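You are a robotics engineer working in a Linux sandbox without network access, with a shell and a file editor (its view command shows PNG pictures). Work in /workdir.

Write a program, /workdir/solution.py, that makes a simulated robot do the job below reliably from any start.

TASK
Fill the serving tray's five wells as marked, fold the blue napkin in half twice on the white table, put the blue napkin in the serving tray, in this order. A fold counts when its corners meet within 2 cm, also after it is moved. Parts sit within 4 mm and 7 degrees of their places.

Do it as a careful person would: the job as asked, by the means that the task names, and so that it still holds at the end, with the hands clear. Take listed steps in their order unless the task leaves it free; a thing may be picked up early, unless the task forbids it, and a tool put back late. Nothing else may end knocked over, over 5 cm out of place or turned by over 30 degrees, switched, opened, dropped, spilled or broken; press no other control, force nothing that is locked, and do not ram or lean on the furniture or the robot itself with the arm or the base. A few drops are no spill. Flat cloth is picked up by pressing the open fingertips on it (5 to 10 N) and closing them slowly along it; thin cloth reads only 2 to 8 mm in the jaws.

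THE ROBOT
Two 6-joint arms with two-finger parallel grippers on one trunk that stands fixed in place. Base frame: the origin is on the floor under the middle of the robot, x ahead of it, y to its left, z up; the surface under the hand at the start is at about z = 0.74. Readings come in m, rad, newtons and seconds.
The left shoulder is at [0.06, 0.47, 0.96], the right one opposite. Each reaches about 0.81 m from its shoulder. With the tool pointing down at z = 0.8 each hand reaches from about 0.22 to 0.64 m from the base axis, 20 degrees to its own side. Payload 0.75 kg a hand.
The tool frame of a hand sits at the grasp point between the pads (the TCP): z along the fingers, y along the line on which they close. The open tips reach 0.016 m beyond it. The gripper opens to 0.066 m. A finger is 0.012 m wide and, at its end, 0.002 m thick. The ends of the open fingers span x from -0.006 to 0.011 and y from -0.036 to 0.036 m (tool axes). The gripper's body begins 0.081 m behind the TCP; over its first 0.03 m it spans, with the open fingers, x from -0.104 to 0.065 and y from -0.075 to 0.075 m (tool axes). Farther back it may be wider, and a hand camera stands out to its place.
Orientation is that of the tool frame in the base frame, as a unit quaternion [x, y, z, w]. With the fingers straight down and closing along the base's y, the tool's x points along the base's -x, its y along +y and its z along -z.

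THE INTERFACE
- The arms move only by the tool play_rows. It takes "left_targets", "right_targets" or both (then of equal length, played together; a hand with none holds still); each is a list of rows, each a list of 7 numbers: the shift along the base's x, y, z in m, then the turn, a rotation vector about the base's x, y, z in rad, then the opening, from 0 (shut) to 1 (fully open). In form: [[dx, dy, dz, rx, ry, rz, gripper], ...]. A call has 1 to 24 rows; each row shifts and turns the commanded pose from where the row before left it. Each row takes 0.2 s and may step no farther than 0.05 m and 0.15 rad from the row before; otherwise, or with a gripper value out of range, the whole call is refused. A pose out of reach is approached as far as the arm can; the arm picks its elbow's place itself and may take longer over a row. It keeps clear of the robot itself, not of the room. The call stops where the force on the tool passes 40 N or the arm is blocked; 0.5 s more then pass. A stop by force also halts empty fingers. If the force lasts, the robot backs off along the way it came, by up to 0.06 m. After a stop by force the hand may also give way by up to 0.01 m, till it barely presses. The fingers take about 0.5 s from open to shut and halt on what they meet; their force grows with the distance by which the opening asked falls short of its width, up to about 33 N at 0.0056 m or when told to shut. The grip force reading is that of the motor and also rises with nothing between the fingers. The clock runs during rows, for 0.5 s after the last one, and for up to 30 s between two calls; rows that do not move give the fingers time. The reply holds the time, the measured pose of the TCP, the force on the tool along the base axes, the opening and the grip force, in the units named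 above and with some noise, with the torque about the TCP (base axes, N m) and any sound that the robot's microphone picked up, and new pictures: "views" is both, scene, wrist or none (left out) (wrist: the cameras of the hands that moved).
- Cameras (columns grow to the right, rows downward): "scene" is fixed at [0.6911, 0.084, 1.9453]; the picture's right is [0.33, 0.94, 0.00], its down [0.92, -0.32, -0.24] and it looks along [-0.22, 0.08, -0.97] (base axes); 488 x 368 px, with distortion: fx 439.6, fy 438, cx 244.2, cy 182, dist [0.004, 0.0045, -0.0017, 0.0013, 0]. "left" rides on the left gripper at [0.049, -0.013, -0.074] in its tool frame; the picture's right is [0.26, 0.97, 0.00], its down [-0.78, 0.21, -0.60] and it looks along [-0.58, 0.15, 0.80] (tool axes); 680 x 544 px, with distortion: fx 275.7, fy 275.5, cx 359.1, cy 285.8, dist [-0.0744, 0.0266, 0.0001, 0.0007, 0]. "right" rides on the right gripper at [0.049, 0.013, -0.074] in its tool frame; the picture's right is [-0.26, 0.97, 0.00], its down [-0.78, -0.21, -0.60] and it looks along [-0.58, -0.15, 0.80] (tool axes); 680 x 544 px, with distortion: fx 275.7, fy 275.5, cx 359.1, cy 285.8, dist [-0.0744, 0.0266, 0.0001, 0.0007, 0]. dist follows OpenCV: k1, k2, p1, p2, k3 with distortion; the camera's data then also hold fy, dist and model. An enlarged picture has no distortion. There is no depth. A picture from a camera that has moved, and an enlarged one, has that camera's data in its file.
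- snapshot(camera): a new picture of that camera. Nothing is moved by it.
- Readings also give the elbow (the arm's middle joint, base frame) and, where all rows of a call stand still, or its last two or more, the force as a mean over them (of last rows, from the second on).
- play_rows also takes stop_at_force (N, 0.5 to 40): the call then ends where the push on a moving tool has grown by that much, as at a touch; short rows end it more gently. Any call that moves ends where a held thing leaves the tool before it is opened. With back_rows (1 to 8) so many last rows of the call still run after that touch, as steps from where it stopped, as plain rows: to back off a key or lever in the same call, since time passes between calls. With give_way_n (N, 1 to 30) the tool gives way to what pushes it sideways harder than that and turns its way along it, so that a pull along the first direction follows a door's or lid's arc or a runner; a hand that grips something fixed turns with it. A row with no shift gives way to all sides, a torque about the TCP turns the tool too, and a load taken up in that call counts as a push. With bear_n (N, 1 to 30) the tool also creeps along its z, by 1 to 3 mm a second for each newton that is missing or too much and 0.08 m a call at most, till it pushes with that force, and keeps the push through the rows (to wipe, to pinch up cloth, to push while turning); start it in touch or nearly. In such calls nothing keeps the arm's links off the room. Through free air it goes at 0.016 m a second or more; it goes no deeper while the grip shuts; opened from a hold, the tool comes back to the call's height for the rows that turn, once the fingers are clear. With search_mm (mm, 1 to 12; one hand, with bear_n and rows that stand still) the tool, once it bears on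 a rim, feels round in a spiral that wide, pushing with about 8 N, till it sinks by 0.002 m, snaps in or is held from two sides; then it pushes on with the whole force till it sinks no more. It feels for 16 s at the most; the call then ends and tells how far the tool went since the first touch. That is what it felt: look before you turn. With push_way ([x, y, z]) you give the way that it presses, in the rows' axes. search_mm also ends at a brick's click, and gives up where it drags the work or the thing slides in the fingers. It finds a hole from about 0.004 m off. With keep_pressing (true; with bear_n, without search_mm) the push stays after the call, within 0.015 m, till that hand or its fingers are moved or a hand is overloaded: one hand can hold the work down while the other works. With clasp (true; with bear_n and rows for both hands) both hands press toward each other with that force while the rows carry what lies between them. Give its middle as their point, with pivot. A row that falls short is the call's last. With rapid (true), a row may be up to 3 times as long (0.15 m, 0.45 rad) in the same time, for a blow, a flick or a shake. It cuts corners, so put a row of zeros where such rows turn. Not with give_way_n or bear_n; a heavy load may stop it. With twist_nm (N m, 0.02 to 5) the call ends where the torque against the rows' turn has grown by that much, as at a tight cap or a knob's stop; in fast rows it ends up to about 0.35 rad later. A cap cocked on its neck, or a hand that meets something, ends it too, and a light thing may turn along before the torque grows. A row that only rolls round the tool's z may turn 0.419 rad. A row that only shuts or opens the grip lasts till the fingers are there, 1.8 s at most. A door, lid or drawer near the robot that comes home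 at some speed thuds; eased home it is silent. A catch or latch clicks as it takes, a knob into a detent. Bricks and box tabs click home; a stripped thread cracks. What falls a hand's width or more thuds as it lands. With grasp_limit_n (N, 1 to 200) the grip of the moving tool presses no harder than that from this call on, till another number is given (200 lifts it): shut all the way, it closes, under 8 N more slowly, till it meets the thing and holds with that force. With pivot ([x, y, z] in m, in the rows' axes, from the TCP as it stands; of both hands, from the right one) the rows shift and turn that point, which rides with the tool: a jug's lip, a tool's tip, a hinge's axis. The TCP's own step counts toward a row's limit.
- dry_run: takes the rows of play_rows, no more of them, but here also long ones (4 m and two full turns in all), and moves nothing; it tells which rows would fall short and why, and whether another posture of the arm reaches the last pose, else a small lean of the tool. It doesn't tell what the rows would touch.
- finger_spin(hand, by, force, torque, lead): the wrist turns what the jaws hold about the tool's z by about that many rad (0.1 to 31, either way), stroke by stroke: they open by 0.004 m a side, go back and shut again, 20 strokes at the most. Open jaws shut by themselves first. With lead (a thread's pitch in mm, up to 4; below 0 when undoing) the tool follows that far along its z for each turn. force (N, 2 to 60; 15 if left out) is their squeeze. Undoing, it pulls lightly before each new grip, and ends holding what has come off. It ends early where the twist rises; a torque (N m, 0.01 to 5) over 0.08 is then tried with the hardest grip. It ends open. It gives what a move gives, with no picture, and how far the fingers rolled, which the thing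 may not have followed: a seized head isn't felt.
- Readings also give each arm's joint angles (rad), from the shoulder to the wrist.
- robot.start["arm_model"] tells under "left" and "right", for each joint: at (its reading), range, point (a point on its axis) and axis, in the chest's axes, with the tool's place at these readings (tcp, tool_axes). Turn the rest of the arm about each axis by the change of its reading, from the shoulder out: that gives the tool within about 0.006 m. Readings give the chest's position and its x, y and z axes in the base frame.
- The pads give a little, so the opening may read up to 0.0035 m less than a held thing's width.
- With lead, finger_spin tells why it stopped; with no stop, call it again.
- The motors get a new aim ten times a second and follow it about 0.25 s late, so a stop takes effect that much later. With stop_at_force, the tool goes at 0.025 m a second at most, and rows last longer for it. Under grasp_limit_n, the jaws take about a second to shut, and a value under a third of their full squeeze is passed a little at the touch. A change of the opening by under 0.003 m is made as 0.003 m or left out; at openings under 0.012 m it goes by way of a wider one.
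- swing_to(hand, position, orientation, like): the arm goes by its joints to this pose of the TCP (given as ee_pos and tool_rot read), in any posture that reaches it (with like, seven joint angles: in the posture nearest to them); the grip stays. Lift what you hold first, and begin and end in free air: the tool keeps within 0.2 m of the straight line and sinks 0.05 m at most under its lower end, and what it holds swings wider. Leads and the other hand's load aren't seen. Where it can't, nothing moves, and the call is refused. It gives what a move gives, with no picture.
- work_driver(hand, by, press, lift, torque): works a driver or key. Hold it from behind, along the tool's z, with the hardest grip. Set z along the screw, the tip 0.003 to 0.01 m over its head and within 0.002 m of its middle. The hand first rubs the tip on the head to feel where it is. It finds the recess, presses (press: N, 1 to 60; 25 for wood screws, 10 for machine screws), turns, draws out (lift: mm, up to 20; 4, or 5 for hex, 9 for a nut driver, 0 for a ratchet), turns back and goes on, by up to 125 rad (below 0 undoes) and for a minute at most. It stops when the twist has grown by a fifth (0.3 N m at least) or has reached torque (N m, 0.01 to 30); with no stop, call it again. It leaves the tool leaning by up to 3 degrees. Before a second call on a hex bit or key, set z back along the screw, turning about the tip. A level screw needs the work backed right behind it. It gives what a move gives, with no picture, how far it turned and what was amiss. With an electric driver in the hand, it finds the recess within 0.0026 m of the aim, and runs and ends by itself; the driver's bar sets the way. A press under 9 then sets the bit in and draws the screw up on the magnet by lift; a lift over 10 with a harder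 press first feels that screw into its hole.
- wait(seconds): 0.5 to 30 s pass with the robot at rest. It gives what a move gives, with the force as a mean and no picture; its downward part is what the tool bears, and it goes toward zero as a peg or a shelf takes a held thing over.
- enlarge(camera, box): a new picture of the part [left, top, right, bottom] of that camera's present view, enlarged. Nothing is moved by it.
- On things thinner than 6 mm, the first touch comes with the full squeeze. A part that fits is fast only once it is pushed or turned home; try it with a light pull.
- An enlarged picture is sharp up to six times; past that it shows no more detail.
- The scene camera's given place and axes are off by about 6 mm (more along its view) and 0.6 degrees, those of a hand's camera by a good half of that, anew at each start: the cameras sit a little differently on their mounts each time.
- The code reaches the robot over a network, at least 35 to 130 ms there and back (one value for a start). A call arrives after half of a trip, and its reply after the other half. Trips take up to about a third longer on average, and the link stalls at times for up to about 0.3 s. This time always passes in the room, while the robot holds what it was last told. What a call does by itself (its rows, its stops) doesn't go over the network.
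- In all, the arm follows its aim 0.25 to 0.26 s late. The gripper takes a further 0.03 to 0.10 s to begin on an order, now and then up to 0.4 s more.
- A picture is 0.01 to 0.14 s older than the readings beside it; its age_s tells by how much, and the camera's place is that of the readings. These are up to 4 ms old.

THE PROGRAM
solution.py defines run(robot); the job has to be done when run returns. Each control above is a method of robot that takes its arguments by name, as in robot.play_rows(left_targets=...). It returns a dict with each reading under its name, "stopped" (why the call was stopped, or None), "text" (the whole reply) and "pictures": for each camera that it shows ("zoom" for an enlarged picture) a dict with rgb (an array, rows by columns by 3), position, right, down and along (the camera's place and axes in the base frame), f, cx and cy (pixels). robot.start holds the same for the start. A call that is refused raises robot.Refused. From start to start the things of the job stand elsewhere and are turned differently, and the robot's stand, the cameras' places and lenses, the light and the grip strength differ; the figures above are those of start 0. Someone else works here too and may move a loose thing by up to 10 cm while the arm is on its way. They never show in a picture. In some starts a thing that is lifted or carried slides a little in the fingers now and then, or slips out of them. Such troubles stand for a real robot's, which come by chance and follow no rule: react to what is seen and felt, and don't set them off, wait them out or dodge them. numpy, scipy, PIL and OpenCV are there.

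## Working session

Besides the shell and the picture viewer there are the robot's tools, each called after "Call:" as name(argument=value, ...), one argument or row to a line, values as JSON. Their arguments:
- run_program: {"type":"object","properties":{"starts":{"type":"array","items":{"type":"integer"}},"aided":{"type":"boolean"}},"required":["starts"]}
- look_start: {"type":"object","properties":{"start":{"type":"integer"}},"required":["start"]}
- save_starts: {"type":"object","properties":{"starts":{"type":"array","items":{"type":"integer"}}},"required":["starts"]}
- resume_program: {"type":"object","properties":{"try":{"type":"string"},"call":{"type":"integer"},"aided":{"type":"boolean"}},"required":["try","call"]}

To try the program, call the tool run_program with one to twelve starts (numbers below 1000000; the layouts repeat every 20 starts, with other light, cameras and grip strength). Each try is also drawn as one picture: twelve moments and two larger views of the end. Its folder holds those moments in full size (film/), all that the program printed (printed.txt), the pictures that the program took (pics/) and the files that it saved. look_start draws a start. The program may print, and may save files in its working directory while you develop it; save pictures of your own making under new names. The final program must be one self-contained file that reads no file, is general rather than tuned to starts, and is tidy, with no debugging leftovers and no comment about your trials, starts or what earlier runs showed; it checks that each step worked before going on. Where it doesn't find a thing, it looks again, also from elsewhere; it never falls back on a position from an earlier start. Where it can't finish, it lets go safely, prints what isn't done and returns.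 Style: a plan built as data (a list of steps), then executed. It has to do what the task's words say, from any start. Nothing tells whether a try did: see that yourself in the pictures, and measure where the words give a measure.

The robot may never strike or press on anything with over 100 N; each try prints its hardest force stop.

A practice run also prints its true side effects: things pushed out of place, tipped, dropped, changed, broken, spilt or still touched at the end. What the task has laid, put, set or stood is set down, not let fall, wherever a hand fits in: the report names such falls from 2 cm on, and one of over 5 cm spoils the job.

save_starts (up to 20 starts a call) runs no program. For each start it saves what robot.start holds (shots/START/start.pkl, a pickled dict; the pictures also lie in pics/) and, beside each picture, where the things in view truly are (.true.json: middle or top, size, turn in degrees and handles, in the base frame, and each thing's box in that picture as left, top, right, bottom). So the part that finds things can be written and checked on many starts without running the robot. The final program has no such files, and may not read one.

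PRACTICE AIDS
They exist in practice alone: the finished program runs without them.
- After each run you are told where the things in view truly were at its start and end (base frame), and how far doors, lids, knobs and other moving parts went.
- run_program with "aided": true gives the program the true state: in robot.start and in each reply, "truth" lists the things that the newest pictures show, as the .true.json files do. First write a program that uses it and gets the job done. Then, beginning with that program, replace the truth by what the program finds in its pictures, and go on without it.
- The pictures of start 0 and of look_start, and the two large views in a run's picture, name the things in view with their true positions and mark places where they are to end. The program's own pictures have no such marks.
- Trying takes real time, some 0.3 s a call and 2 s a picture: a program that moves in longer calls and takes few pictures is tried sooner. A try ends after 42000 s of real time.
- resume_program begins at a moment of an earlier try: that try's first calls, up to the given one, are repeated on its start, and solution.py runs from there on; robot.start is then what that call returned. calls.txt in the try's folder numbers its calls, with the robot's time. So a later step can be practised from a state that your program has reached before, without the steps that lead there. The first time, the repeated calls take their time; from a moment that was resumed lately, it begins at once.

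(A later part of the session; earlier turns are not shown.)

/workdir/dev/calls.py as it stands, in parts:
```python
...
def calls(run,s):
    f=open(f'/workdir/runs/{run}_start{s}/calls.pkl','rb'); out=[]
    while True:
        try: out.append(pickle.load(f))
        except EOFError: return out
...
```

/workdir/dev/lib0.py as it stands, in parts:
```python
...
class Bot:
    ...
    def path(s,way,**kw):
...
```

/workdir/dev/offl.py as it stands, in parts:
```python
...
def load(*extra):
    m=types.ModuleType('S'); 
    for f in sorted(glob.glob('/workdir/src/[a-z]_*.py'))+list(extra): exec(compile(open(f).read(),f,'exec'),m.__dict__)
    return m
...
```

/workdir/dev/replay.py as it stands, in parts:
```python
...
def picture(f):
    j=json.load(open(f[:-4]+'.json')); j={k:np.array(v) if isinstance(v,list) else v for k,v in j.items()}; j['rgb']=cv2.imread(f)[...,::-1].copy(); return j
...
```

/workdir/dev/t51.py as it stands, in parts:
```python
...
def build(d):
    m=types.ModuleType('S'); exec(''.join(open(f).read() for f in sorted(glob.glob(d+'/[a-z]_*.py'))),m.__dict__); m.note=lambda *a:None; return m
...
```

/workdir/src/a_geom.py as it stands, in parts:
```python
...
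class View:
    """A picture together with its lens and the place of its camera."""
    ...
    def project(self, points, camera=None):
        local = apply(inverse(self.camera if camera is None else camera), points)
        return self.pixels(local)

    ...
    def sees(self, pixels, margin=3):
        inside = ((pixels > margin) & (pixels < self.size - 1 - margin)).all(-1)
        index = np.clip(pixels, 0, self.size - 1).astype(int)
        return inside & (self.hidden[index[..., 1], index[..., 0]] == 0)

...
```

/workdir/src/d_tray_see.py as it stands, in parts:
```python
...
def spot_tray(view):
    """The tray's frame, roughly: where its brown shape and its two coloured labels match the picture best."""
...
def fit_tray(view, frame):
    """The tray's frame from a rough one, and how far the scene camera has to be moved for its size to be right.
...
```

```bash
cd /workdir && cat src/b_arm.py
```

```text
# ---------------------------------------------------------------- the arms

FULL_OPENING = 0.066
TIP = np.array([0.0035, 0.0, 0.016])
FINGER_OUTLINE = np.array([[0.01593, 0.01748, -0.02], [0.00856, 0.0005, 0.01757],
                           [-0.00134, 0.00007, 0.01647], [-0.02433, 0.00638, -0.048]])
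FINGER_LOOK = (1.0, 0.9, 0.9, 0.0)
MOVING_JOINTS = [0, 1, 3, 4, 5, 6]
LONGEST_SPAN = 0.586


class Trouble(Exception):
    """A step did not work out."""


def finger_outlines(width):
    return [(FINGER_OUTLINE + [0, width / 2, 0]) * [1, side, 1] for side in (-1, 1)]


def finger_edges(width):
    edges = Edges()
    for outline in finger_outlines(width):
        for index, count in enumerate((14, 5, 20)):
            ends = outline[index:index + 2]
            edges += Edges.line(*(ends if outline[0, 1] > 0 else ends[::-1]), FINGER_LOOK, count)
    return edges


class Arm:
    """One arm: its kinematics, and what the pictures have shown of how its tool truly lies.

    The error of the readings is put down to offsets of the six joints, of the tool on the wrist, and of the whole arm
    in the scene camera's frame. Each fitted hand picture refines these offsets.
    """

    SPREAD = np.r_[0.012, 0.012, 0.015, 0.03, 0.025, 0.04, [0.001] * 3, 0.004, 0.004, 0.01, 0.015, 0.015, 0.002, 0.012]
    UNEXPLAINED = np.r_[[0.001] * 3, [0.003] * 3]

    def __init__(self, name, start):
        self.name, self.hand = name, 1 if name == "right" else -1
        model = start["arm_model"][name]
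        chest = pose(start["chest position"], np.array(start["chest axes"]).T)
        self.joint_points = apply(chest, np.array(model["point"])[MOVING_JOINTS])
        self.joint_axes = unit(np.array(model["axis"])[MOVING_JOINTS] @ chest[:3, :3].T)
        self.rest_angles = np.array(model["at"])[MOVING_JOINTS]
        self.limits = np.array(model["range"])[MOVING_JOINTS]
        self.rest_tool = chest @ pose(model["tcp"], Rotation.from_matrix(np.array(model["tool_axes"]).T).as_matrix())
        self.shoulder = self.joint_points[1]
        self.wrist = apply(inverse(self.rest_tool), self.joint_points[4])
        self.offsets = np.zeros(len(self.SPREAD))
        self.covariance = np.diag(self.SPREAD ** 2)
        self.extra = np.zeros(6)
        self.read(start)
        self.senses = np.zeros(6)
        self.restart(nudged(self.reading, 0.85 * self.lead(self.angles)))
        self.opening = min(self.width, FULL_OPENING)
        self.mount = inverse(self.reading) @ View(start["pictures"][name]).camera
        self.mount_share = 0.5

    def read(self, reply):
        name = self.name
        self.reading = pose(reply[name + "_ee_pos"], Rotation.from_quat(reply[name + "_tool_rot"]).as_matrix())
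        self.angles = np.array(reply[name + "_joint angles"])[MOVING_JOINTS]
        self.width = reply[name + "_width"]
        self.force = np.array(reply.get(name + "_mean force", reply[name + "_contact_force"]))
        self.torque = np.array(reply[name + "_wrist_torque"])

    def restart(self, command):
        """Takes note that the robot holds this command and has come to rest."""
        self.command, self.aim, self.trim = command, self.reading, np.zeros(6)

    def correct(self):
        """Takes what the arm has fallen short of its aim as something to make up for in the next short moves."""
        self.trim, self.aim = self.trim + gap(self.reading, self.aim), self.reading

    def lead(self, angles):
        """How far the command has to be ahead of the reading to make up for weight and for the joints' friction."""
        tool, slopes = self.kinematics(angles)
        lever = -slopes[2] - np.cross(slopes[3:].T, tool[:3, :3] @ self.wrist)[:, 2]
        sag = [0, 3.02 * lever[1] - 0.23, 0.98 * lever[2] + 0.21, 0, 0.04 - 2.24 * slopes[2, 4], 0]
        slack = np.array([0.25, 0.03 + 1.46 * lever[1], 0.47, 0.12, 0.08, 0.32])
        return slopes @ np.radians(0.9 * slack * self.senses - sag)

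    def rows(self, plan, plain):
        """The rows of play_rows for a list of readings with their openings, and the command after each of them.

        Plain rows keep the lead as it is. A row that moves the fingers gets a small shift, or it would wait for them.
        """
        rows, commands, aim, angles, opening = [], [self.command], self.aim, self.angles_for(self.aim), self.opening
        for reading, width in plan:
            if plain:
                command = nudged(reading, gap(self.aim, self.command))
            else:
                before, angles = angles, self.angles_for(reading)
                self.senses = np.clip(self.senses + wrap(angles - before) / 0.001, -1, 1)
                self.trim *= np.exp(-np.linalg.norm(gap(aim, reading)[:3]) / 0.1)
                command = nudged(reading, self.lead(angles) + self.trim)
            step = gap(commands[-1], command)
            if len(plan) > 2 and width != opening and np.linalg.norm(step[:2]) < 0.00095:
                step[:2] += unit(reading[:2, 0]) * np.copysign(0.001, step[:2] @ reading[:2, 0])
            step /= max(1.0, np.linalg.norm(step[:3]) / 0.0495, np.linalg.norm(step[3:]) / 0.148)
            rows.append([*step.tolist(), float(np.clip(width / FULL_OPENING, 0, 1))])
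            commands.append(nudged(commands[-1], step))
            aim, opening = reading, width
        return rows, commands[1:]

    def kinematics(self, angles):
        """The tool's pose at these joint angles, and how it moves with each of them."""
        frame, axes, points = np.eye(4), [], []
        for axis, point, change in zip(self.joint_axes, self.joint_points, angles - self.rest_angles):
            axes.append(frame[:3, :3] @ axis)
            points.append(apply(frame, point))
            rotation = cv2.Rodrigues(axis * change)[0]
            frame = frame @ pose(point - rotation @ point, rotation)
        tool = frame @ self.rest_tool
        return tool, np.r_[np.cross(axes, tool[:3, 3] - points).T, np.transpose(axes)]

    def angles_for(self, tool, wrist=None):
        """The joint angles that give this pose, with the elbow up and the wrist bent down (1), up (-1) or as it is."""
        reach = apply(tool, self.wrist) - self.shoulder
        rest_reach = self.joint_points[4] - self.shoulder
        swing = wrap(heading(reach) - heading(rest_reach)) * self.joint_axes[0, 2]
        angles = np.r_[self.rest_angles[0] + swing, 0.3, 1.6, 0.0, 1.2, 0.0]
        angles[5] = turn_vector(tool[:3, :3] @ self.kinematics(angles)[0][:3, :3].T) @ self.kinematics(angles)[1][3:, 5]
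        for _ in range(14):
            reached, slopes = self.kinematics(angles)
            step = np.linalg.solve(slopes.T @ slopes + 1e-5 * np.eye(6), slopes.T @ gap(reached, tool))
            angles = angles + step / max(1.0, 2.5 * abs(step).max())
            if abs(step).max() < 2e-4:
                break
        if angles[4] * (wrist or self.angles[4]) < 0:
            angles[3:] = angles[3:] * [1, -1, 1] + [np.pi, 0, np.pi]
        return np.r_[angles[:3], wrap(angles[3:])]

    def bring(self, angles, joints, point, target):
        """Changes these three of the angles till the point, given in the tool's frame, is at the target."""
        for _ in range(5):
            tool, slopes = self.kinematics(angles)
            moves = slopes[:3, joints] + np.cross(slopes[3:, joints].T, tool[:3, :3] @ point).T
            angles[joints] += np.linalg.solve(moves.T @ moves + 1e-5 * np.eye(3), moves.T @ (target - apply(tool, point)))
        return self.kinematics(angles)[0]

    def wrist_way(self, angles, wrist_angles, tips):
        """Readings that take the fingertips through these points while the wrist's joints turn evenly to these angles."""
        angles, way = angles.copy(), []
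        for tip, wrist in zip(tips, np.linspace(angles[3:], wrist_angles, len(tips) + 1)[1:]):
            angles[3:] = wrist
            way.append(self.bring(angles, [0, 1, 2], TIP, tip))
        return way

    def way_between(self, start, end, step):
        """Poses on the straight way from after start up to end; a wide turn goes the way round that the wrist allows."""
        way, angles = [start], [self.angles_for(tool) for tool in (start, end)]
        stages = int(abs(angles[1][5] - angles[0][5]) // 1.8) * 2
        for share in np.arange(1, stages) / max(stages, 1):
            turned = self.kinematics(angles[0] + share * (angles[1] - angles[0]))[0]
            way += straight(way[-1], pose(between(start, end, share)[:3, 3], turned), step)
        return way[1:] + straight(way[-1], end, step)

    def route(self, tools, step):
        """Readings that lead through these true poses."""
        way = [self.aim]
        for tool in tools:
            way += self.way_between(way[-1], self.reading_for(tool), step)
        return way[1:]

    def span(self, tool):
        """How far the arm is stretched; a wrist below the shoulder counts for more, as the shoulder nears its stop."""
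        reach = apply(tool, self.wrist) - self.shoulder - self.shift
        return np.linalg.norm(reach) + 0.28 * max(0.0, -reach[2])

    @property
    def shift(self):
        """Where the base's origin lies by the scene camera's reckoning."""
        return self.offsets[12:15]

    def bearing(self, point):
        return heading(point - self.shoulder)

    def reaches(self, tool, spare=0.0):
        if self.span(tool) > LONGEST_SPAN - spare:
            return False
        angles = self.angles_for(self.reading_for(tool))
        return bool((angles > self.limits[:, 0] + 0.12).all() and (angles < self.limits[:, 1] - 0.12).all())

    def leaning(self, tool, axis=None, spare=0.0):
        """This pose, leant about the fingertips (and about the axis, if given) just enough to be in reach."""
        tip = apply(tool, TIP)
        axis = np.cross(UP, level(self.bearing(tip))) if axis is None else axis
        options = [nudged(tool, np.r_[0, 0, 0, axis * angle * way], tip)
                   for angle in np.arange(0, 1.0, 0.01) for way in (1, -1)]
        fitting = [option for option in options if self.span(option) <= LONGEST_SPAN - spare]
        return fitting[0] if fitting else min(options, key=self.span)

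    def effects(self, reading, angles):
        """How each of the offsets shifts and turns the tool."""
        axes = np.kron(np.eye(2), reading[:3, :3])
        about_up = np.r_[np.cross(UP, reading[:3, 3] - [0.5, 0.1, 0]), UP]
        return np.c_[self.kinematics(angles)[1], axes, np.eye(6)[:, :3], about_up]

    @property
    def tool(self):
        """Where the tool truly is."""
        return nudged(self.reading, self.effects(self.reading, self.angles) @ self.offsets + self.extra)

    @property
    def aim_tool(self):
        """Where the tool would truly be, had it reached its aim."""
        return nudged(self.tool, gap(self.reading, self.aim))

    def reading_for(self, tool, wrist=None):
        """The reading at which the tool truly has this pose."""
        error = self.effects(tool, self.angles_for(tool, wrist)) @ self.offsets + self.extra
        return nudged(tool, -error)

    def find_mount(self, view):
        """Finds where the hand camera sits on the tool from the outline of the fingers."""
        edges = finger_edges(self.width)
        across, along = np.arange(-0.010, 0.0101, 0.0014), np.arange(-0.018, 0.0181, 0.003)
        shifts = grid(across, across, along) @ self.mount[:3, :3].T
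        rough = best_camera(view, edges, self.mount, np.zeros(3), np.c_[shifts, 0 * shifts], 4)
        spread = np.r_[[0.006] * 3, [0.005] * 3]
        fit = Fit(view, lambda x: edges, lambda x: nudged(self.mount, x * spread), gap(self.mount, rough) / spread)
        if fit.share > self.mount_share and fit.count > 40:
            self.mount, self.mount_share = nudged(self.mount, fit.x * spread), fit.share

    def view(self, picture):
        """A hand picture with the camera's true pose as far as known, and the fingers marked as hiding the rest."""
        view = View(picture)
        if self.mount_share < 0.75 and self.width > 0.06:
            self.find_mount(view)
        view.camera = self.tool @ self.mount
        for back, tip, far_tip, root in finger_outlines(self.width):
            outline = np.r_[np.linspace(tip + 1.8 * (back - tip), tip, 8),
                            np.linspace(far_tip, far_tip + 1.3 * (root - far_tip), 8)]
            pixels = view.project(outline, self.mount)
            border = view.size[0] * (tip[1] > 0)
            rest = [[pixels[-1, 0], 2 * view.size[1]], [border, 2 * view.size[1]], [border, pixels[0, 1]]]
            cv2.fillPoly(view.hidden, [np.r_[pixels, rest].astype(np.int32)], 1)
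        view.hidden = cv2.dilate(view.hidden, np.ones((5, 5)))
        return view

    def take_bearings(self, view, edges_from, loose=0.0):
        """Refines the offsets from known edges in a hand picture; edges_from(eye) gives those seen from there.

        The thing with these edges may have slid by about the distance loose. Returns how it has moved, or None if
        the edges are not found.
        """
        effects = self.effects(self.reading, self.angles)
        root = np.linalg.cholesky(self.covariance)
        expected = effects @ self.offsets
        tool = nudged(self.reading, expected)
        slides = loose * np.eye(6)[:, [0, 1, 5]] * [1, 1, 3]
        steps = np.c_[effects @ root, np.diag(self.UNEXPLAINED), slides]
        camera, guess = tool @ self.mount, np.zeros(steps.shape[1])
        edges = edges_from(camera[:3, 3])
        doubt = np.linalg.norm(steps, axis=1)
        rough = camera
        if doubt[3:].max() > 0.02 or doubt[:3].max() > 0.006:
            shifts, turns = np.arange(-0.036, 0.0361, 0.006), np.arange(-0.12, 0.121, 0.03)
            rough = best_camera(view, edges, camera, tool[:3, 3], grid(shifts, shifts, [0], [0], [0], turns), 5)
        if doubt[3:].max() > 0.012 or doubt[:3].max() > 0.003:
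            shifts, turns = np.array([-0.005, 0, 0.005]), np.arange(-0.03, 0.031, 0.015)
            rough = best_camera(view, edges, rough, tool[:3, 3], grid(shifts, shifts, shifts, turns, turns, turns), 3)
            guess = np.linalg.pinv(steps) @ gap(tool, rough @ inverse(self.mount))
        fit = Fit(view, lambda x: edges, lambda x: nudged(self.reading, expected + steps @ x) @ self.mount, guess)
        note("bearings", self.name, fit.count, round(fit.share, 2), round(np.linalg.norm(fit.x), 1), 1e3 * (steps @ fit.x), 1e3 * fit.x[-3:] * loose)
        if fit.count < 25 or fit.share < (0.3 if np.linalg.norm(fit.x) < 2 else 0.55) or np.linalg.norm(fit.x) > 6:
            return None
        size = len(self.offsets)
        self.offsets = self.offsets + root @ fit.x[:size]
        self.covariance = root @ fit.covariance[:size, :size] @ root.T + np.diag((0.01 * self.SPREAD) ** 2)
        self.extra = self.UNEXPLAINED * fit.x[size:size + 6]
        view.camera = self.tool @ self.mount
        return nudged(np.eye(4), -slides @ fit.x[-3:], self.tool[:3, 3])


def between(start, end, share):
    return nudged(start, share * gap(start, end))


def straight(start, end, step):
    """Poses from after start up to end, no farther apart than step."""
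    way = gap(start, end)
    count = int(max(1, np.ceil(np.linalg.norm(way[:3]) / step), np.ceil(np.linalg.norm(way[3:]) / 0.14)))
    return [nudged(start, way * (index + 1) / count) for index in range(count)]


def raised(tool, height):
    return pose(tool[:3, 3] + UP * height, tool)


def tip_at(point, axes):
    """The tool pose that puts the middle between the fingertips at this point."""
    return pose(point - axes[:3, :3] @ TIP, axes)


class Body:
    """The robot: moves its arms to true poses and takes its pictures."""

    def __init__(self, robot):
        self.robot = robot
        self.arms = {name: Arm(name, robot.start) for name in HANDS}
        self.left, self.right = self.arms["left"], self.arms["right"]
        self.overview = View(robot.start["pictures"]["scene"])
        self.scene_shift = np.zeros(3)
        self.pictures = {}
        for arm in self.arms.values():
            arm.view(robot.start["pictures"][arm.name])

    def play(self, ways, openings=None, **options):
        """Plays a list of readings for each arm, a row each; returns why the arms stopped early, if they did.

        An arm's opening is one number, reached gradually, or a list with one for each row. Where an arm falls a
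        little short of a row, the remaining rows are played all the same.
        """
        count = max(len(way) for way in ways.values())
        plans = {}
        for arm, way in ways.items():
            opening = (openings or {}).get(arm, arm.opening)
            widths = opening if np.ndim(opening) else np.linspace(arm.opening, opening, count + 1)[1:]
            plans[arm] = list(zip(way + way[-1:] * (count - len(way)), widths))
        done = 0
        while done < count:
            last = min(done + 24, count)
            parts = {arm: arm.rows(plan[done:last], "bear_n" in options) for arm, plan in plans.items()}
            reply = self.robot.play_rows(**{arm.name + "_targets": rows for arm, (rows, _) in parts.items()},
                                         **{key: options[key] for key in options if last == count or key != "views"})
            short = re.search(r"out of reach.*?row (\d+)", reply["text"])
            played = int(short.group(1)) if short else last - done
            done += played
            self.pictures = reply["pictures"]
            for arm in self.arms.values():
                arm.read(reply)
            for arm, plan in plans.items():
                (arm.aim, arm.opening), arm.command = plan[done - 1], parts[arm][1][played - 1]
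            trace(self, reply, plans)
            astray = max(np.linalg.norm(gap(arm.reading, arm.aim)[:3]) for arm in plans)
            for arm in plans:
                if reply["stopped"] or "bear_n" in options or f"{arm.name} hand out of" in reply["text"]:
                    arm.restart(arm.reading)
            if reply["stopped"]:
                return reply["stopped"]
            if short and astray > 0.04:
                raise Trouble("a pose is out of the arm's reach")
        return None

    def move(self, goals, openings=None, step=0.04, rest=0, **options):
        """Moves each arm through its true pose or list of them; the arms start together."""
        ways = {arm: arm.route(goal if isinstance(goal, list) else [goal], step) for arm, goal in goals.items()}
        return self.play({arm: way + way[-1:] * rest for arm, way in ways.items()}, openings, **options)

    def glide(self, arm, tools, step, **options):
        """Moves through true poses near the straight wrist, in more rows where the joints have to turn fast."""
        coarse = [arm.aim] + arm.route(tools, step)
        changes = abs(np.diff([arm.angles_for(tool) for tool in coarse], axis=0)).max(1)
        way = [between(start, end, share) for start, end, change in zip(coarse, coarse[1:], changes)
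               for share in np.linspace(0, 1, int(min(5, change // 0.22 + 1)) + 1)[1:]]
        stopped = self.play({arm: way + way[-1:]}, **options)
        arm.correct()
        return stopped

    def swing(self, arm, reading, wrist):
        """Goes by the joints to a reading, with the wrist bent down (1) or up (-1)."""
        angles = arm.angles_for(reading, wrist)
        arm.senses = np.clip(arm.senses + (angles - arm.angles) / 0.001, -1, 1)
        command = nudged(reading, arm.lead(angles))
        reply = self.robot.swing_to(hand=arm.name, position=command[:3, 3].tolist(),
                                    orientation=Rotation.from_matrix(command[:3, :3]).as_quat().tolist(),
                                    like=np.insert(angles, 2, 0.0).tolist())
        self.pictures = {}
        arm.read(reply)
        arm.aim = reading
        trace(self, reply, [arm])
        arm.restart(arm.reading if reply["stopped"] else command)
        if reply["stopped"] or arm.angles[4] * wrist < 0:
            raise Trouble("the wrist did not turn over")

    def grip(self, openings, rows=1, **options):
        return self.play({arm: [arm.aim] * rows for arm in openings}, openings, **options)

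    def travel(self, goals, openings=None, **options):
        """Moves through free air and notes how far each arm fell short."""
        stopped = self.move(goals, openings, rest=1, **options)
        if stopped:
            raise Trouble(f"an arm was stopped on its way ({stopped})")
        for arm in goals:
            arm.correct()

    def ease(self, arm, point, target, step=0.006, **options):
        """Brings a point of the tool's frame to a target near by, with the shoulder's lift and the wrist alone.

        The tool tilts a little, but no stiff joint has to turn back against its friction.
        """
        angles, start, shift = arm.angles_for(arm.aim), apply(arm.aim, point), target - apply(arm.aim_tool, point)
        shares = np.linspace(0, 1, int(np.linalg.norm(shift) / step) + 2)[1:]
        way = [arm.bring(angles, [1, 3, 4], point, start + share * shift) for share in shares]
        stopped = self.play({arm: way + way[-1:]}, **options)
        arm.correct()
        return stopped

    def settle(self, goals, within=0.0015, tries=3):
        """Brings the arms to their true poses despite the joints' friction."""
        for _ in range(tries):
            self.travel(goals)
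            goals = {arm: goal for arm, goal in goals.items() if np.linalg.norm(gap(arm.tool, goal)[:3]) > within}
            if not goals:
                break

    def hand_view(self, arm):
        """What the hand camera shows now."""
        if arm.name not in self.pictures:
            self.pictures.update(self.robot.snapshot(camera=arm.name)["pictures"])
        return arm.view(self.pictures[arm.name])

    def scene_view(self, points=None):
        """A new picture from the scene camera, enlarged round the points if there are any."""
        if points is None:
            view = View(self.robot.snapshot(camera="scene")["pictures"]["scene"])
        else:
            pixels = self.overview.project(points)
            low = np.clip(pixels.min(0), 0, self.overview.size - 20)
            high = np.clip(pixels.max(0), low + 20, self.overview.size)
            view = View(self.robot.enlarge(camera="scene", box=[int(v) for v in (*low, *high)])["pictures"]["zoom"])
        view.camera[:3, 3] += self.scene_shift
        return view
```

```bash
cd /workdir && cat src/z_dev.py dev/e24.py dev/t52.py dev/replay.py; cat dev/build.sh dev/e22.py
```

```text
# ---- development aids
import time, os, pickle
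np.set_printoptions(precision=1, suppress=True, linewidth=200)
T0 = time.time()
CALLS = [0]
TRUTH = {}
LOG = open("log.txt", "w") if "runs" in os.getcwd() else None
def say(*a): print(*a, file=LOG, flush=True)
def note(*a): say("   ", *a)
def trace(body, reply, plans):
    odd = [l for l in reply["text"].split("\n") if not l.startswith(("left_", "right_", "chest", "t:")) and "joints allow" not in l]
    o = f'[{CALLS[0]}] t={reply["t"]:.1f} ({time.time()-T0:.0f})'
    for arm in plans: o += f' | {arm.name[0]} {1e3*arm.tool[:3,3]} e{1e3*gap(arm.aim,arm.reading)[:3]} F{arm.force.round()} w{1e3*arm.width:.1f}'
    say(o, *odd, reply["stopped"] or "")
class Spy:
    def __init__(s, robot):
        s._r = robot; s.start = robot.start; s.Refused = robot.Refused; s.log = [("start", {}, robot.start)]; s._see(robot.start)
    def _see(s, r):
        seen = set()
        for t in r.get("truth") or []:
            if t["name"] not in seen: TRUTH[t["name"]] = t; seen.add(t["name"])
    def __getattr__(s, name):
        def call(**k):
            r = getattr(s._r, name)(**k); CALLS[0] += 1; s._see(r)
            if LOG: pickle.dump((name, k, {a: b for a, b in r.items() if a != "pictures"}), open("calls.pkl", "ab"))
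            return r
        return call
def keep(kind, view, part, top, across=None, path="kept.pkl"):
    if LOG or path != "kept.pkl": pickle.dump(dict(kind=kind, call=CALLS[0], part=part.name, camera=view.camera.copy(), top=top, across=across, hidden=cv2.imencode(".png", view.hidden)[1], truth=next((t for n, t in TRUTH.items() if part.name in n and "label" not in n and "well" not in n and "tilt" in t), None)), open(path, "ab"))
def nap(tag=""):
    t = TRUTH.get("blue napkin")
    if t is None: return
    c = np.array(t["own_corners"]); d = lambda i, j: round(1e3 * np.linalg.norm(c[i] - c[j]))
    say("    NAPKIN", tag, (1e3 * c).round().astype(int).tolist(), t["top_z"], t["lies_open"], "d03 d12 d01 d23 d02 d13", d(0, 3), d(1, 2), d(0, 1), d(2, 3), d(0, 2), d(1, 3)); return c
def start_number():
    import re
    return int(re.search(r"start(\d+)", os.getcwd()).group(1))
V = {}
SEEN = [np.eye(3)[:2]]
def corners(): return np.array(TRUTH["blue napkin"]["own_corners"])
def seen_corners():
    c = corners(); return np.c_[np.c_[c[:, :2], np.ones(4)] @ SEEN[0].T, c[:, 2]]
def similar(a, b):
    a, b = a @ [1, 1j], b @ [1, 1j]; k = np.vdot(a - a.mean(), b - b.mean()) / np.vdot(a - a.mean(), a - a.mean()); t = b.mean() - k * a.mean()
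    return np.array([[k.real, -k.imag, t.real], [k.imag, k.real, t.imag]])
def map_truth(weave):
    if not TRUTH: return
    seen = weave.at(HALF_SIDE * np.array([-1, -1, 1, 1]), HALF_SIDE * np.array([1, -1, -1, 1]))[:, :2]
    SEEN[0] = similar(corners()[:, :2], seen)
    note("truth map residual", 1e3 * (seen_corners()[:, :2] - seen).ravel())
def ints(x): return np.round(1e3 * np.asarray(x)).astype(int).tolist()
def state(tag, arm, goal, frame):
    if not TRUTH: return
    axes = frame[:3, :3].T
    say("AT", tag, "tip off", ints(axes @ (lower_tip(arm) - goal)), "corners from goal", ints((seen_corners() - on_table(goal)) @ axes.T), "top", TRUTH["blue napkin"]["top_z"], "w", round(1e3 * arm.width, 1))
def spread(tag, frame=np.eye(4)):
    if not TRUTH: return
    c = seen_corners(); w = np.linalg.norm(c[:, None] - c, axis=2).max()
    say("SPREAD", tag, round(1e3 * w), ints((c - on_table(c[1:3].mean(0))) @ frame[:3, :3]), "at", ints(c[1:3].mean(0)[:2]), "top", TRUTH["blue napkin"]["top_z"], TRUTH["blue napkin"]["lies_open"])
def hands(body):
    B = np.r_[HAND_BOXES, [[[-0.027, -0.06, -0.068], [0.027, 0.06, -0.04]]]]; P = np.concatenate([grid(*np.linspace(lo, hi, 5).T) for lo, hi in B]); a, b = body.left.tool, body.right.tool
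    note("hands", round(1e3 * min(box_distance(apply(inverse(a) @ b, P), B), box_distance(apply(inverse(b) @ a, P), B))), ints(apply(b, TIP) - apply(a, TIP)), np.degrees(body.left.angles[3:]).round(), np.degrees(body.right.angles[3:]).round())
def run(robot):
    try: trial(robot)
    except Trouble as t: say("TROUBLE", t)
    except Exception:
        import traceback; say("CRASH", traceback.format_exc())
        if LOG is None: raise
class Keeper(pickle.Pickler):
    def persistent_id(s, o):
        if isinstance(o, Spy): return "robot"
        if isinstance(o, Part): return "part:" + o.name
        if isinstance(o, type) and globals().get(o.__name__) is o and o.__module__ == Part.__module__: return "class:" + o.__name__
def checkpoint(path, index, body, tray, weave):
    body.overview._blurred = {}
    with open(path, "wb") as f: Keeper(f).dump((index, body, tray, weave, SEEN[0], CALLS[0], dict(TRUTH)))
def restore(path, spy):
    class Loader(pickle.Unpickler):
        def persistent_load(s, p):
            return spy if p == "robot" else next(x for x in PARTS if x.name == p[5:]) if p.startswith("part:") else globals()[p[6:]]
    index, body, tray, weave, SEEN[0], CALLS[0], truth = Loader(open(path, "rb")).load()
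    TRUTH.update(truth)
    return index, body, tray, weave
def drive(robot, variant, skip=lambda step: False):
    """The whole plan, or a queued job (dev/jobs/START_*.json: run, call, V, do) from a checkpoint."""
    import glob, json
    s = start_number(); spy = Spy(robot); plan = make_plan(); first = 0; job = None
    V.update(json.load(open("/workdir/dev/V.json")))
    if robot.start["t"] > 0:
        for f in sorted(glob.glob(f"/workdir/dev/jobs/{s}_*.json")):
            try: os.rename(f, f + ".taken"); job = json.load(open(f + ".taken")); break
            except OSError: pass
        first, body, tray, weave = restore(f"/workdir/runs/{job['run']}_start{s}/ck_{job['call']}.pkl", spy)
        plan = [step._replace(things=(weave,)) if step.things and isinstance(step.things[0], Weave) else step for step in plan]
        V.update(job["V"]); say("JOB", job)
        if job.get("do"): return globals()[job["do"]](body, tray, weave)
    else:
        if LOG: pickle.dump(robot.start, open("start.pkl", "wb"))
        body, tray, weave = Body(spy), Tray(), plan[-1].things[0]; V.update(variant(s))
    say("VARIANT", V)
    for index, step in list(enumerate(plan))[first:(job or {}).get("until")]:
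        if not job and skip(step): continue
        say("STEP", step.what, CALLS[0])
        if LOG and not job: checkpoint(f"ck_{CALLS[0]}.pkl", index, body, tray, weave)
        try: step.action(body, tray, *step.things)
        except Trouble as t:
            if step.action is not fill_well: raise
            say("TROUBLE", t)
    say("DONE")
def knock(body, tray, part, rng):
    """test setup: lays the part down in a random direction"""
    arm = body.left
    pick, _ = choose_grips(arm, tray, part, [])
    held = take_part(body, tray, part, pick)
    if held is None: return say("KNOCK not taken")
    for _ in range(400):
        spot = apply(tray.frame, BAY_MIDDLE + rng.uniform(-1, 1, 3) * [0.115, 0.09, 0]); yaw = rng.uniform(0, 2 * np.pi)
        a = inverse(held)[:3, 1]; h = held @ pose(axes=turn(UP * (heading(a) - np.pi / 2 + np.pi * rng.integers(2))))
        top = standing(part, spot + 0.003 * UP, yaw, np.arctan2(2 * part.foot, part.height) + 0.25); place = top @ inverse(h)
        end = lying(part, spot + level(yaw) * (part.height / 2 + part.foot), yaw)
        pts = apply(end, np.concatenate([part.radius * ring(12) - UP * d for d in (0, part.height)])); pts[:, 2] = 0.755
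        if unease(arm, tray, part, place, FULL_OPENING) < 3 and tray.clearance(pts, part) > 0.002 and abs(arm.angles_for(place)[5] - arm.angles[5]) < 2.5: break
    else: say("KNOCK no place"); return put_back(body, tray, part, held)
    try: body.travel({arm: carry_way(arm, tray, part, held, raised(place, 0.04)) + [place]}, step=0.03)
    except Trouble as t: say("KNOCK", t)
    body.grip({arm: FULL_OPENING}, rows=5); body.move({arm: raised(arm.tool, 0.07)}, step=0.02)
def ptruth(part):
    t = next(t for n, t in TRUTH.items() if part.name in n and "label" not in n and "well" not in n and "tilt" in t); return t["centre"], t["tilt"]
def trial(robot):
    spy = Spy(robot); body, tray = Body(spy), Tray(); s = start_number(); rng = np.random.default_rng(s)
    pickle.dump(robot.start, open("start.pkl", "wb"))
    get_bearings(body, tray)
    for part in [(SALT, BUTTER, PEPPER), (PEPPER, DIP, GLASS), (GLASS, SALT, PEPPER)][s % 3]:
        say("STEP", part.name, CALLS[0])
        try:
            knock(body, tray, part, rng); get_bearings(body, tray); say("KNOCKED", part.name, CALLS[0], ptruth(part), part in tray.tops and (ints(apply(tray.top(part), -UP * part.height / 2)), bool(lies(tray.top(part)))))
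            fill_well(body, tray, part); say("RESULT", part.name, ptruth(part))
        except Trouble as t: say("TROUBLE", t, ptruth(part))
import sys,time; sys.path.insert(0,'/workdir/dev')
from t51 import *
S=build('/workdir/src')
for r,k in (('048_start106',-1),('048_start110',-1),('048_start111',-1),('043_start63',-2)):
    d='/workdir/runs/'+r; f=sorted(glob.glob(d+'/pics/*zoom.png'))[k]; n=int(os.path.basename(f)[:3])
    v=S.View(picture(f)); fr=S.fit_tray(v,S.spot_tray(S.View(picture(f'{d}/pics/{n-1:03d}_scene.png')))); v.camera[:3,3]+=fr[1]
    t=S.Tray(); t.frame=fr[0]; tops={p:t.seat(p) for p in S.PARTS if t.is_seated(v,p)}
    S.note=print; print(r); t0=time.time(); o=S.spot_parts(v,[p for p in S.PARTS if p not in tops],fr[0],0.17,tops); S.note=lambda *a:None; print(time.time()-t0,[p.name for p in o])
"""replays a try offline with its own solution.py and writes checkpoints; usage replay.py RUN STARTS"""
import sys, os, json, glob, pickle, types; sys.path.insert(0,'/workdir/dev')
import numpy as np, cv2
from calls import calls
def picture(f):
    j=json.load(open(f[:-4]+'.json')); j={k:np.array(v) if isinstance(v,list) else v for k,v in j.items()}; j['rgb']=cv2.imread(f)[...,::-1].copy(); return j
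class Over(BaseException): pass
class Recorded:
    class Refused(Exception): pass
    def __init__(s,run,n):
        s.d=f'/workdir/runs/{run}_start{n}'; s.c=calls(run,n); s.i=0; s.worst=0
        s.start=pickle.load(open(s.d+'/start.pkl' if os.path.exists(s.d+'/start.pkl') else f'/workdir/shots/{n}/start.pkl','rb'))
        ids=sorted({int(os.path.basename(x).split('_')[0]) for x in glob.glob(s.d+'/pics/*.png')})[1:]
        s.ids=dict(zip([i for i,(a,k,r) in enumerate(s.c,1) if a in('snapshot','enlarge') or k.get('views') not in (None,'none')],ids))
        s.start['pictures']={k:picture(f'{s.d}/pics/000_{k}.png') for k in ('scene','left','right')}
    def __getattr__(s,name):
        def call(**k):
            if s.i>=len(s.c): raise Over
            n,k0,r=s.c[s.i]; s.i+=1
            if n!=name or any(np.shape(k.get(a))!=np.shape(k0[a]) for a in k0): print('DIVERGED at',s.i,n,name); raise Over
            s.worst=max([s.worst]+[abs(np.array(k[a])-k0[a]).max() for a in k if a.endswith('targets')])
            return {**r,'pictures':{os.path.basename(f)[4:-4]:picture(f) for f in glob.glob(f'{s.d}/pics/{s.ids.get(s.i,999):03d}_*.png')}}
        return call
def module(path):
    m=types.ModuleType('S'); exec(compile(open(path).read(),path,'exec'),m.__dict__); return m
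if __name__=='__main__':
    run=sys.argv[1]
    for n in map(int,sys.argv[2].split(',')):
        r=Recorded(run,n); S=module(r.d+'/solution.py'); exec(open('/workdir/dev/ck.py').read(),S.__dict__); S.start_number=lambda:n
        for t in r.c[1][2].get('truth',[]): S.TRUTH.setdefault(t['name'],t)
        def say(*a):
            if a and a[0]=='STEP':
                f=sys._getframe(1).f_locals; plan=S.PLAN
                S.checkpoint(f'{r.d}/ck_{S.CALLS[0]}.pkl',[p.what for p in plan].index(a[1]),f['body'],f['tray'],plan[-1].things[0])
        S.PLAN=S.make_plan(); S.make_plan=lambda:S.PLAN; S.say=say
        try: S.trial(r)
        except (Over,S.Trouble) as e: print(repr(e))
        print(n,'calls',r.i,'of',len(r.c),'worst',r.worst,sorted(int(f.split('ck_')[1][:-4]) for f in glob.glob(r.d+'/ck_*')),flush=True)
#!/bin/bash
cd /workdir; cat src/[a-y]_*.py src/z_dev.py "$@" > solution.py; python3 -m py_compile solution.py && python3 -c "
import runpy; m=runpy.run_path('solution.py'); assert 'run' in m and 'trial' in m; print('built')"
def nip_trial(body, tray, weave):
    V["depths"] = V["depths"][:V.get("tries", 1)]
    try: take_closed_corner(body, weave); print("CAUGHT", round(1e3 * body.right.width, 1))
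    except Trouble as t: print("MISSED", t)
def trial(robot): drive(robot, lambda s: {})
```

```bash
cd /workdir && cat dev/t51.py dev/calls.py | head -60; ls runs | sed 's/_start.*//' | sort | uniq -c | tr '\n' ' '; ls runs/049_start3 runs/049_start3/pics | head -30; python3 - <<'E'
import sys; sys.path.insert(0,'dev')
from calls import calls
c=calls('049',3)
for i,(n,k,r) in enumerate(c[:6],1):
    print(i,n,list(k), [ (t['name'],t.get('centre'),t.get('tilt'),t.get('turn')) for t in r.get('truth',[]) if 'tilt' in t][:8] if n=='enlarge' else '')
print([t for t in c[2][2]['truth'] if 'salt' in t['name']])
E
```

```text
"""tray zooms of full runs: seat matches and spots, old against new top_match"""
import sys,glob,os,pickle; sys.path.insert(0,'dev')
from replay import *
def build(d):
    m=types.ModuleType('S'); exec(''.join(open(f).read() for f in sorted(glob.glob(d+'/[a-z]_*.py'))),m.__dict__); m.note=lambda *a:None; return m
if __name__=='__main__':
  A,B=build('dev/src_048pre'),build('src'); res={}
  for d in sorted(glob.glob('runs/039_start*')+glob.glob('runs/043_start*')):
    if 'FINAL' not in open(d+'/log.txt').read(): continue
    f=sorted(glob.glob(d+'/pics/*zoom.png'))[-2]; n=int(os.path.basename(f)[:3])
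    for tag,S in (('old',A),('new',B)):
        v=S.View(picture(f)); fr=S.fit_tray(v,S.spot_tray(S.View(picture(f'{d}/pics/{n-1:03d}_scene.png'))))
        if fr is None: continue
        t=S.Tray(); t.frame=fr[0]; v.camera[:3,3]+=fr[1]
        for p in S.PARTS:
            top,m=S.refine_top(v,p,t.seat(p),np.eye(6)[:2],0.006); res.setdefault((p.name,tag),[]).append((m,1e3*np.linalg.norm(S.gap(t.seat(p),top)[:2])))
  for k,v in sorted(res.items()): v=np.array(v); print(k,len(v),'match',np.sort(v[:,0])[:4].round(2),v[:,0].mean().round(2),'off',np.sort(v[:,1])[-4:].round(1))
import sys,pickle,numpy as np
def calls(run,s):
    f=open(f'/workdir/runs/{run}_start{s}/calls.pkl','rb'); out=[]
    while True:
        try: out.append(pickle.load(f))
        except EOFError: return out
def napkin(r):
    for t in r.get('truth') or []:
        if t['name']=='blue napkin': return np.array(t['own_corners'])*1e3
if __name__=='__main__':
    run=sys.argv[1]; lo,hi=map(int,sys.argv[3].split(':'))
    for s in sys.argv[2].split(','):
        c=calls(run,s); print('==',s)
        for i,(n,k,r) in list(enumerate(c,1))[lo:hi or None]:
            p=napkin(r)
            if p is not None and 'left_ee_pos' in r: print(i,(1e3*np.array(r['left_ee_pos'])-[0,0,740]).round().astype(int),round(r['left_width']*1e3,1),' '.join('%d,%d,%d'%tuple(q-[0,0,740]) for q in p))
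      1 002       1 003       1 004       3 005       3 006      12 007      12 008       1 009       1 010       1 011      12 012      12 013      12 014      12 015       1 016       1 017      12 018      12 019      12 020      12 021      12 022      12 023       3 024      12 025       4 026      12 027      12 028      12 029      12 030      12 031      12 032      12 033       1 034       1 035      12 036      12 037      12 038      12 039       1 041       1 042      12 043      12 044      12 045      12 046      12 047      12 048      12 049 runs/049_start3:
calls.pkl
calls.txt
film
film.png
log.txt
pics
printed.txt
solution.py
start.pkl

runs/049_start3/pics:
000_left.json
000_left.png
000_right.json
000_right.png
000_scene.json
000_scene.png
002_scene.json
002_scene.png
003_zoom.json
003_zoom.png
004_left.json
004_left.png
006_left.json
006_left.png
007_left.json
007_left.png
009_left.json
009_left.png
1 play_rows ['left_targets', 'right_targets'] 
2 snapshot ['camera'] 
3 enlarge ['camera', 'box'] [('serving tray', [0.558, 0.372, 0.756], 0, None), ('juice glass', [0.567, 0.287, 0.786], 0, None), ('green dip pot', [0.464, 0.31, 0.769], 0, None), ('yellow butter pot', [0.442, 0.408, 0.767], 0, None), ('white salt shaker', [0.527, 0.463, 0.773], 0, None), ('black pepper shaker', [0.546, 0.38, 0.773], 0, None), ('yellow screw cap', [0.33, -0.493, 0.757], 0, None), ('blue screw cap', [0.33, -0.558, 0.757], 0, None)]
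4 play_rows ['left_targets', 'views'] 
5 play_rows ['left_targets', 'views'] 
6 play_rows ['left_targets', 'views'] 
[{'name': 'white salt shaker', 'centre': [0.527, 0.463, 0.773], 'size': [0.027, 0.027, 0.055], 'yaw': -77.0, 'tilt': 0, 'foot_top_z': [0.746, 0.801]}]
```

```bash
cd /workdir && cat > dev/t55.py <<'E'
"""labelled set of tray zooms -> dev/zooms.pkl"""
import sys,time; sys.path.insert(0,'/workdir/dev')
from t51 import *
from multiprocessing import Pool
S=build('/workdir/src')
def one(d):
    run,s=os.path.basename(d).split('_start'); c=calls(run,int(s)); out=[]
    ids=sorted({int(os.path.basename(x).split('_')[0]) for x in glob.glob(d+'/pics/*.png')})[1:]
    ids=dict(zip([i for i,(a,k,r) in enumerate(c,1) if a in('snapshot','enlarge') or k.get('views') not in (None,'none')],ids))
    for i,(n,k,r) in enumerate(c,1):
        if n=='enlarge' and c[i-2][0]=='snapshot' and i in ids:
            f=f'{d}/pics/{ids[i]:03d}_zoom.png'
            if not os.path.exists(f): continue
            tr={p.name:next(((t['centre'],t['tilt']) for t in r.get('truth',[]) if p.name in t['name'] and 'label' not in t['name'] and 'well' not in t['name'] and 'tilt' in t),None) for p in S.PARTS}
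            tray=next((t for t in r.get('truth',[]) if t['name']=='serving tray'),None)
            if tray is None or any(v is None for v in tr.values()): continue
            v=S.View(picture(f)); rough=S.spot_tray(S.View(picture(f'{d}/pics/{ids[i-1]:03d}_scene.png')))
            if not v.sees(v.project(rough[:3,3]),60): continue
            fr=S.fit_tray(v,rough)
            if fr is None: continue
            out.append(dict(f=f,call=i,frame=fr[0],shift=fr[1],truth=tr,off=np.array(tray['centre'][:2])-fr[0][:2,3]))
    return out
if __name__=='__main__':
    ds=sum((sorted(glob.glob(f'/workdir/runs/{r}_start*')) for r in sys.argv[1].split(',')),[])
    with Pool(2) as p: R=sum(p.map(one,ds,1),[])
    old=pickle.load(open('dev/zooms.pkl','rb')) if os.path.exists('dev/zooms.pkl') else []
    pickle.dump(old+R,open('dev/zooms.pkl','wb')); print(len(R))
E
export OMP_NUM_THREADS=1 OPENBLAS_NUM_THREADS=1; time python3 dev/t55.py 049,043,039
```

```text
330
real	3m35.499s
user	6m59.723s
sys	0m2.644s
```

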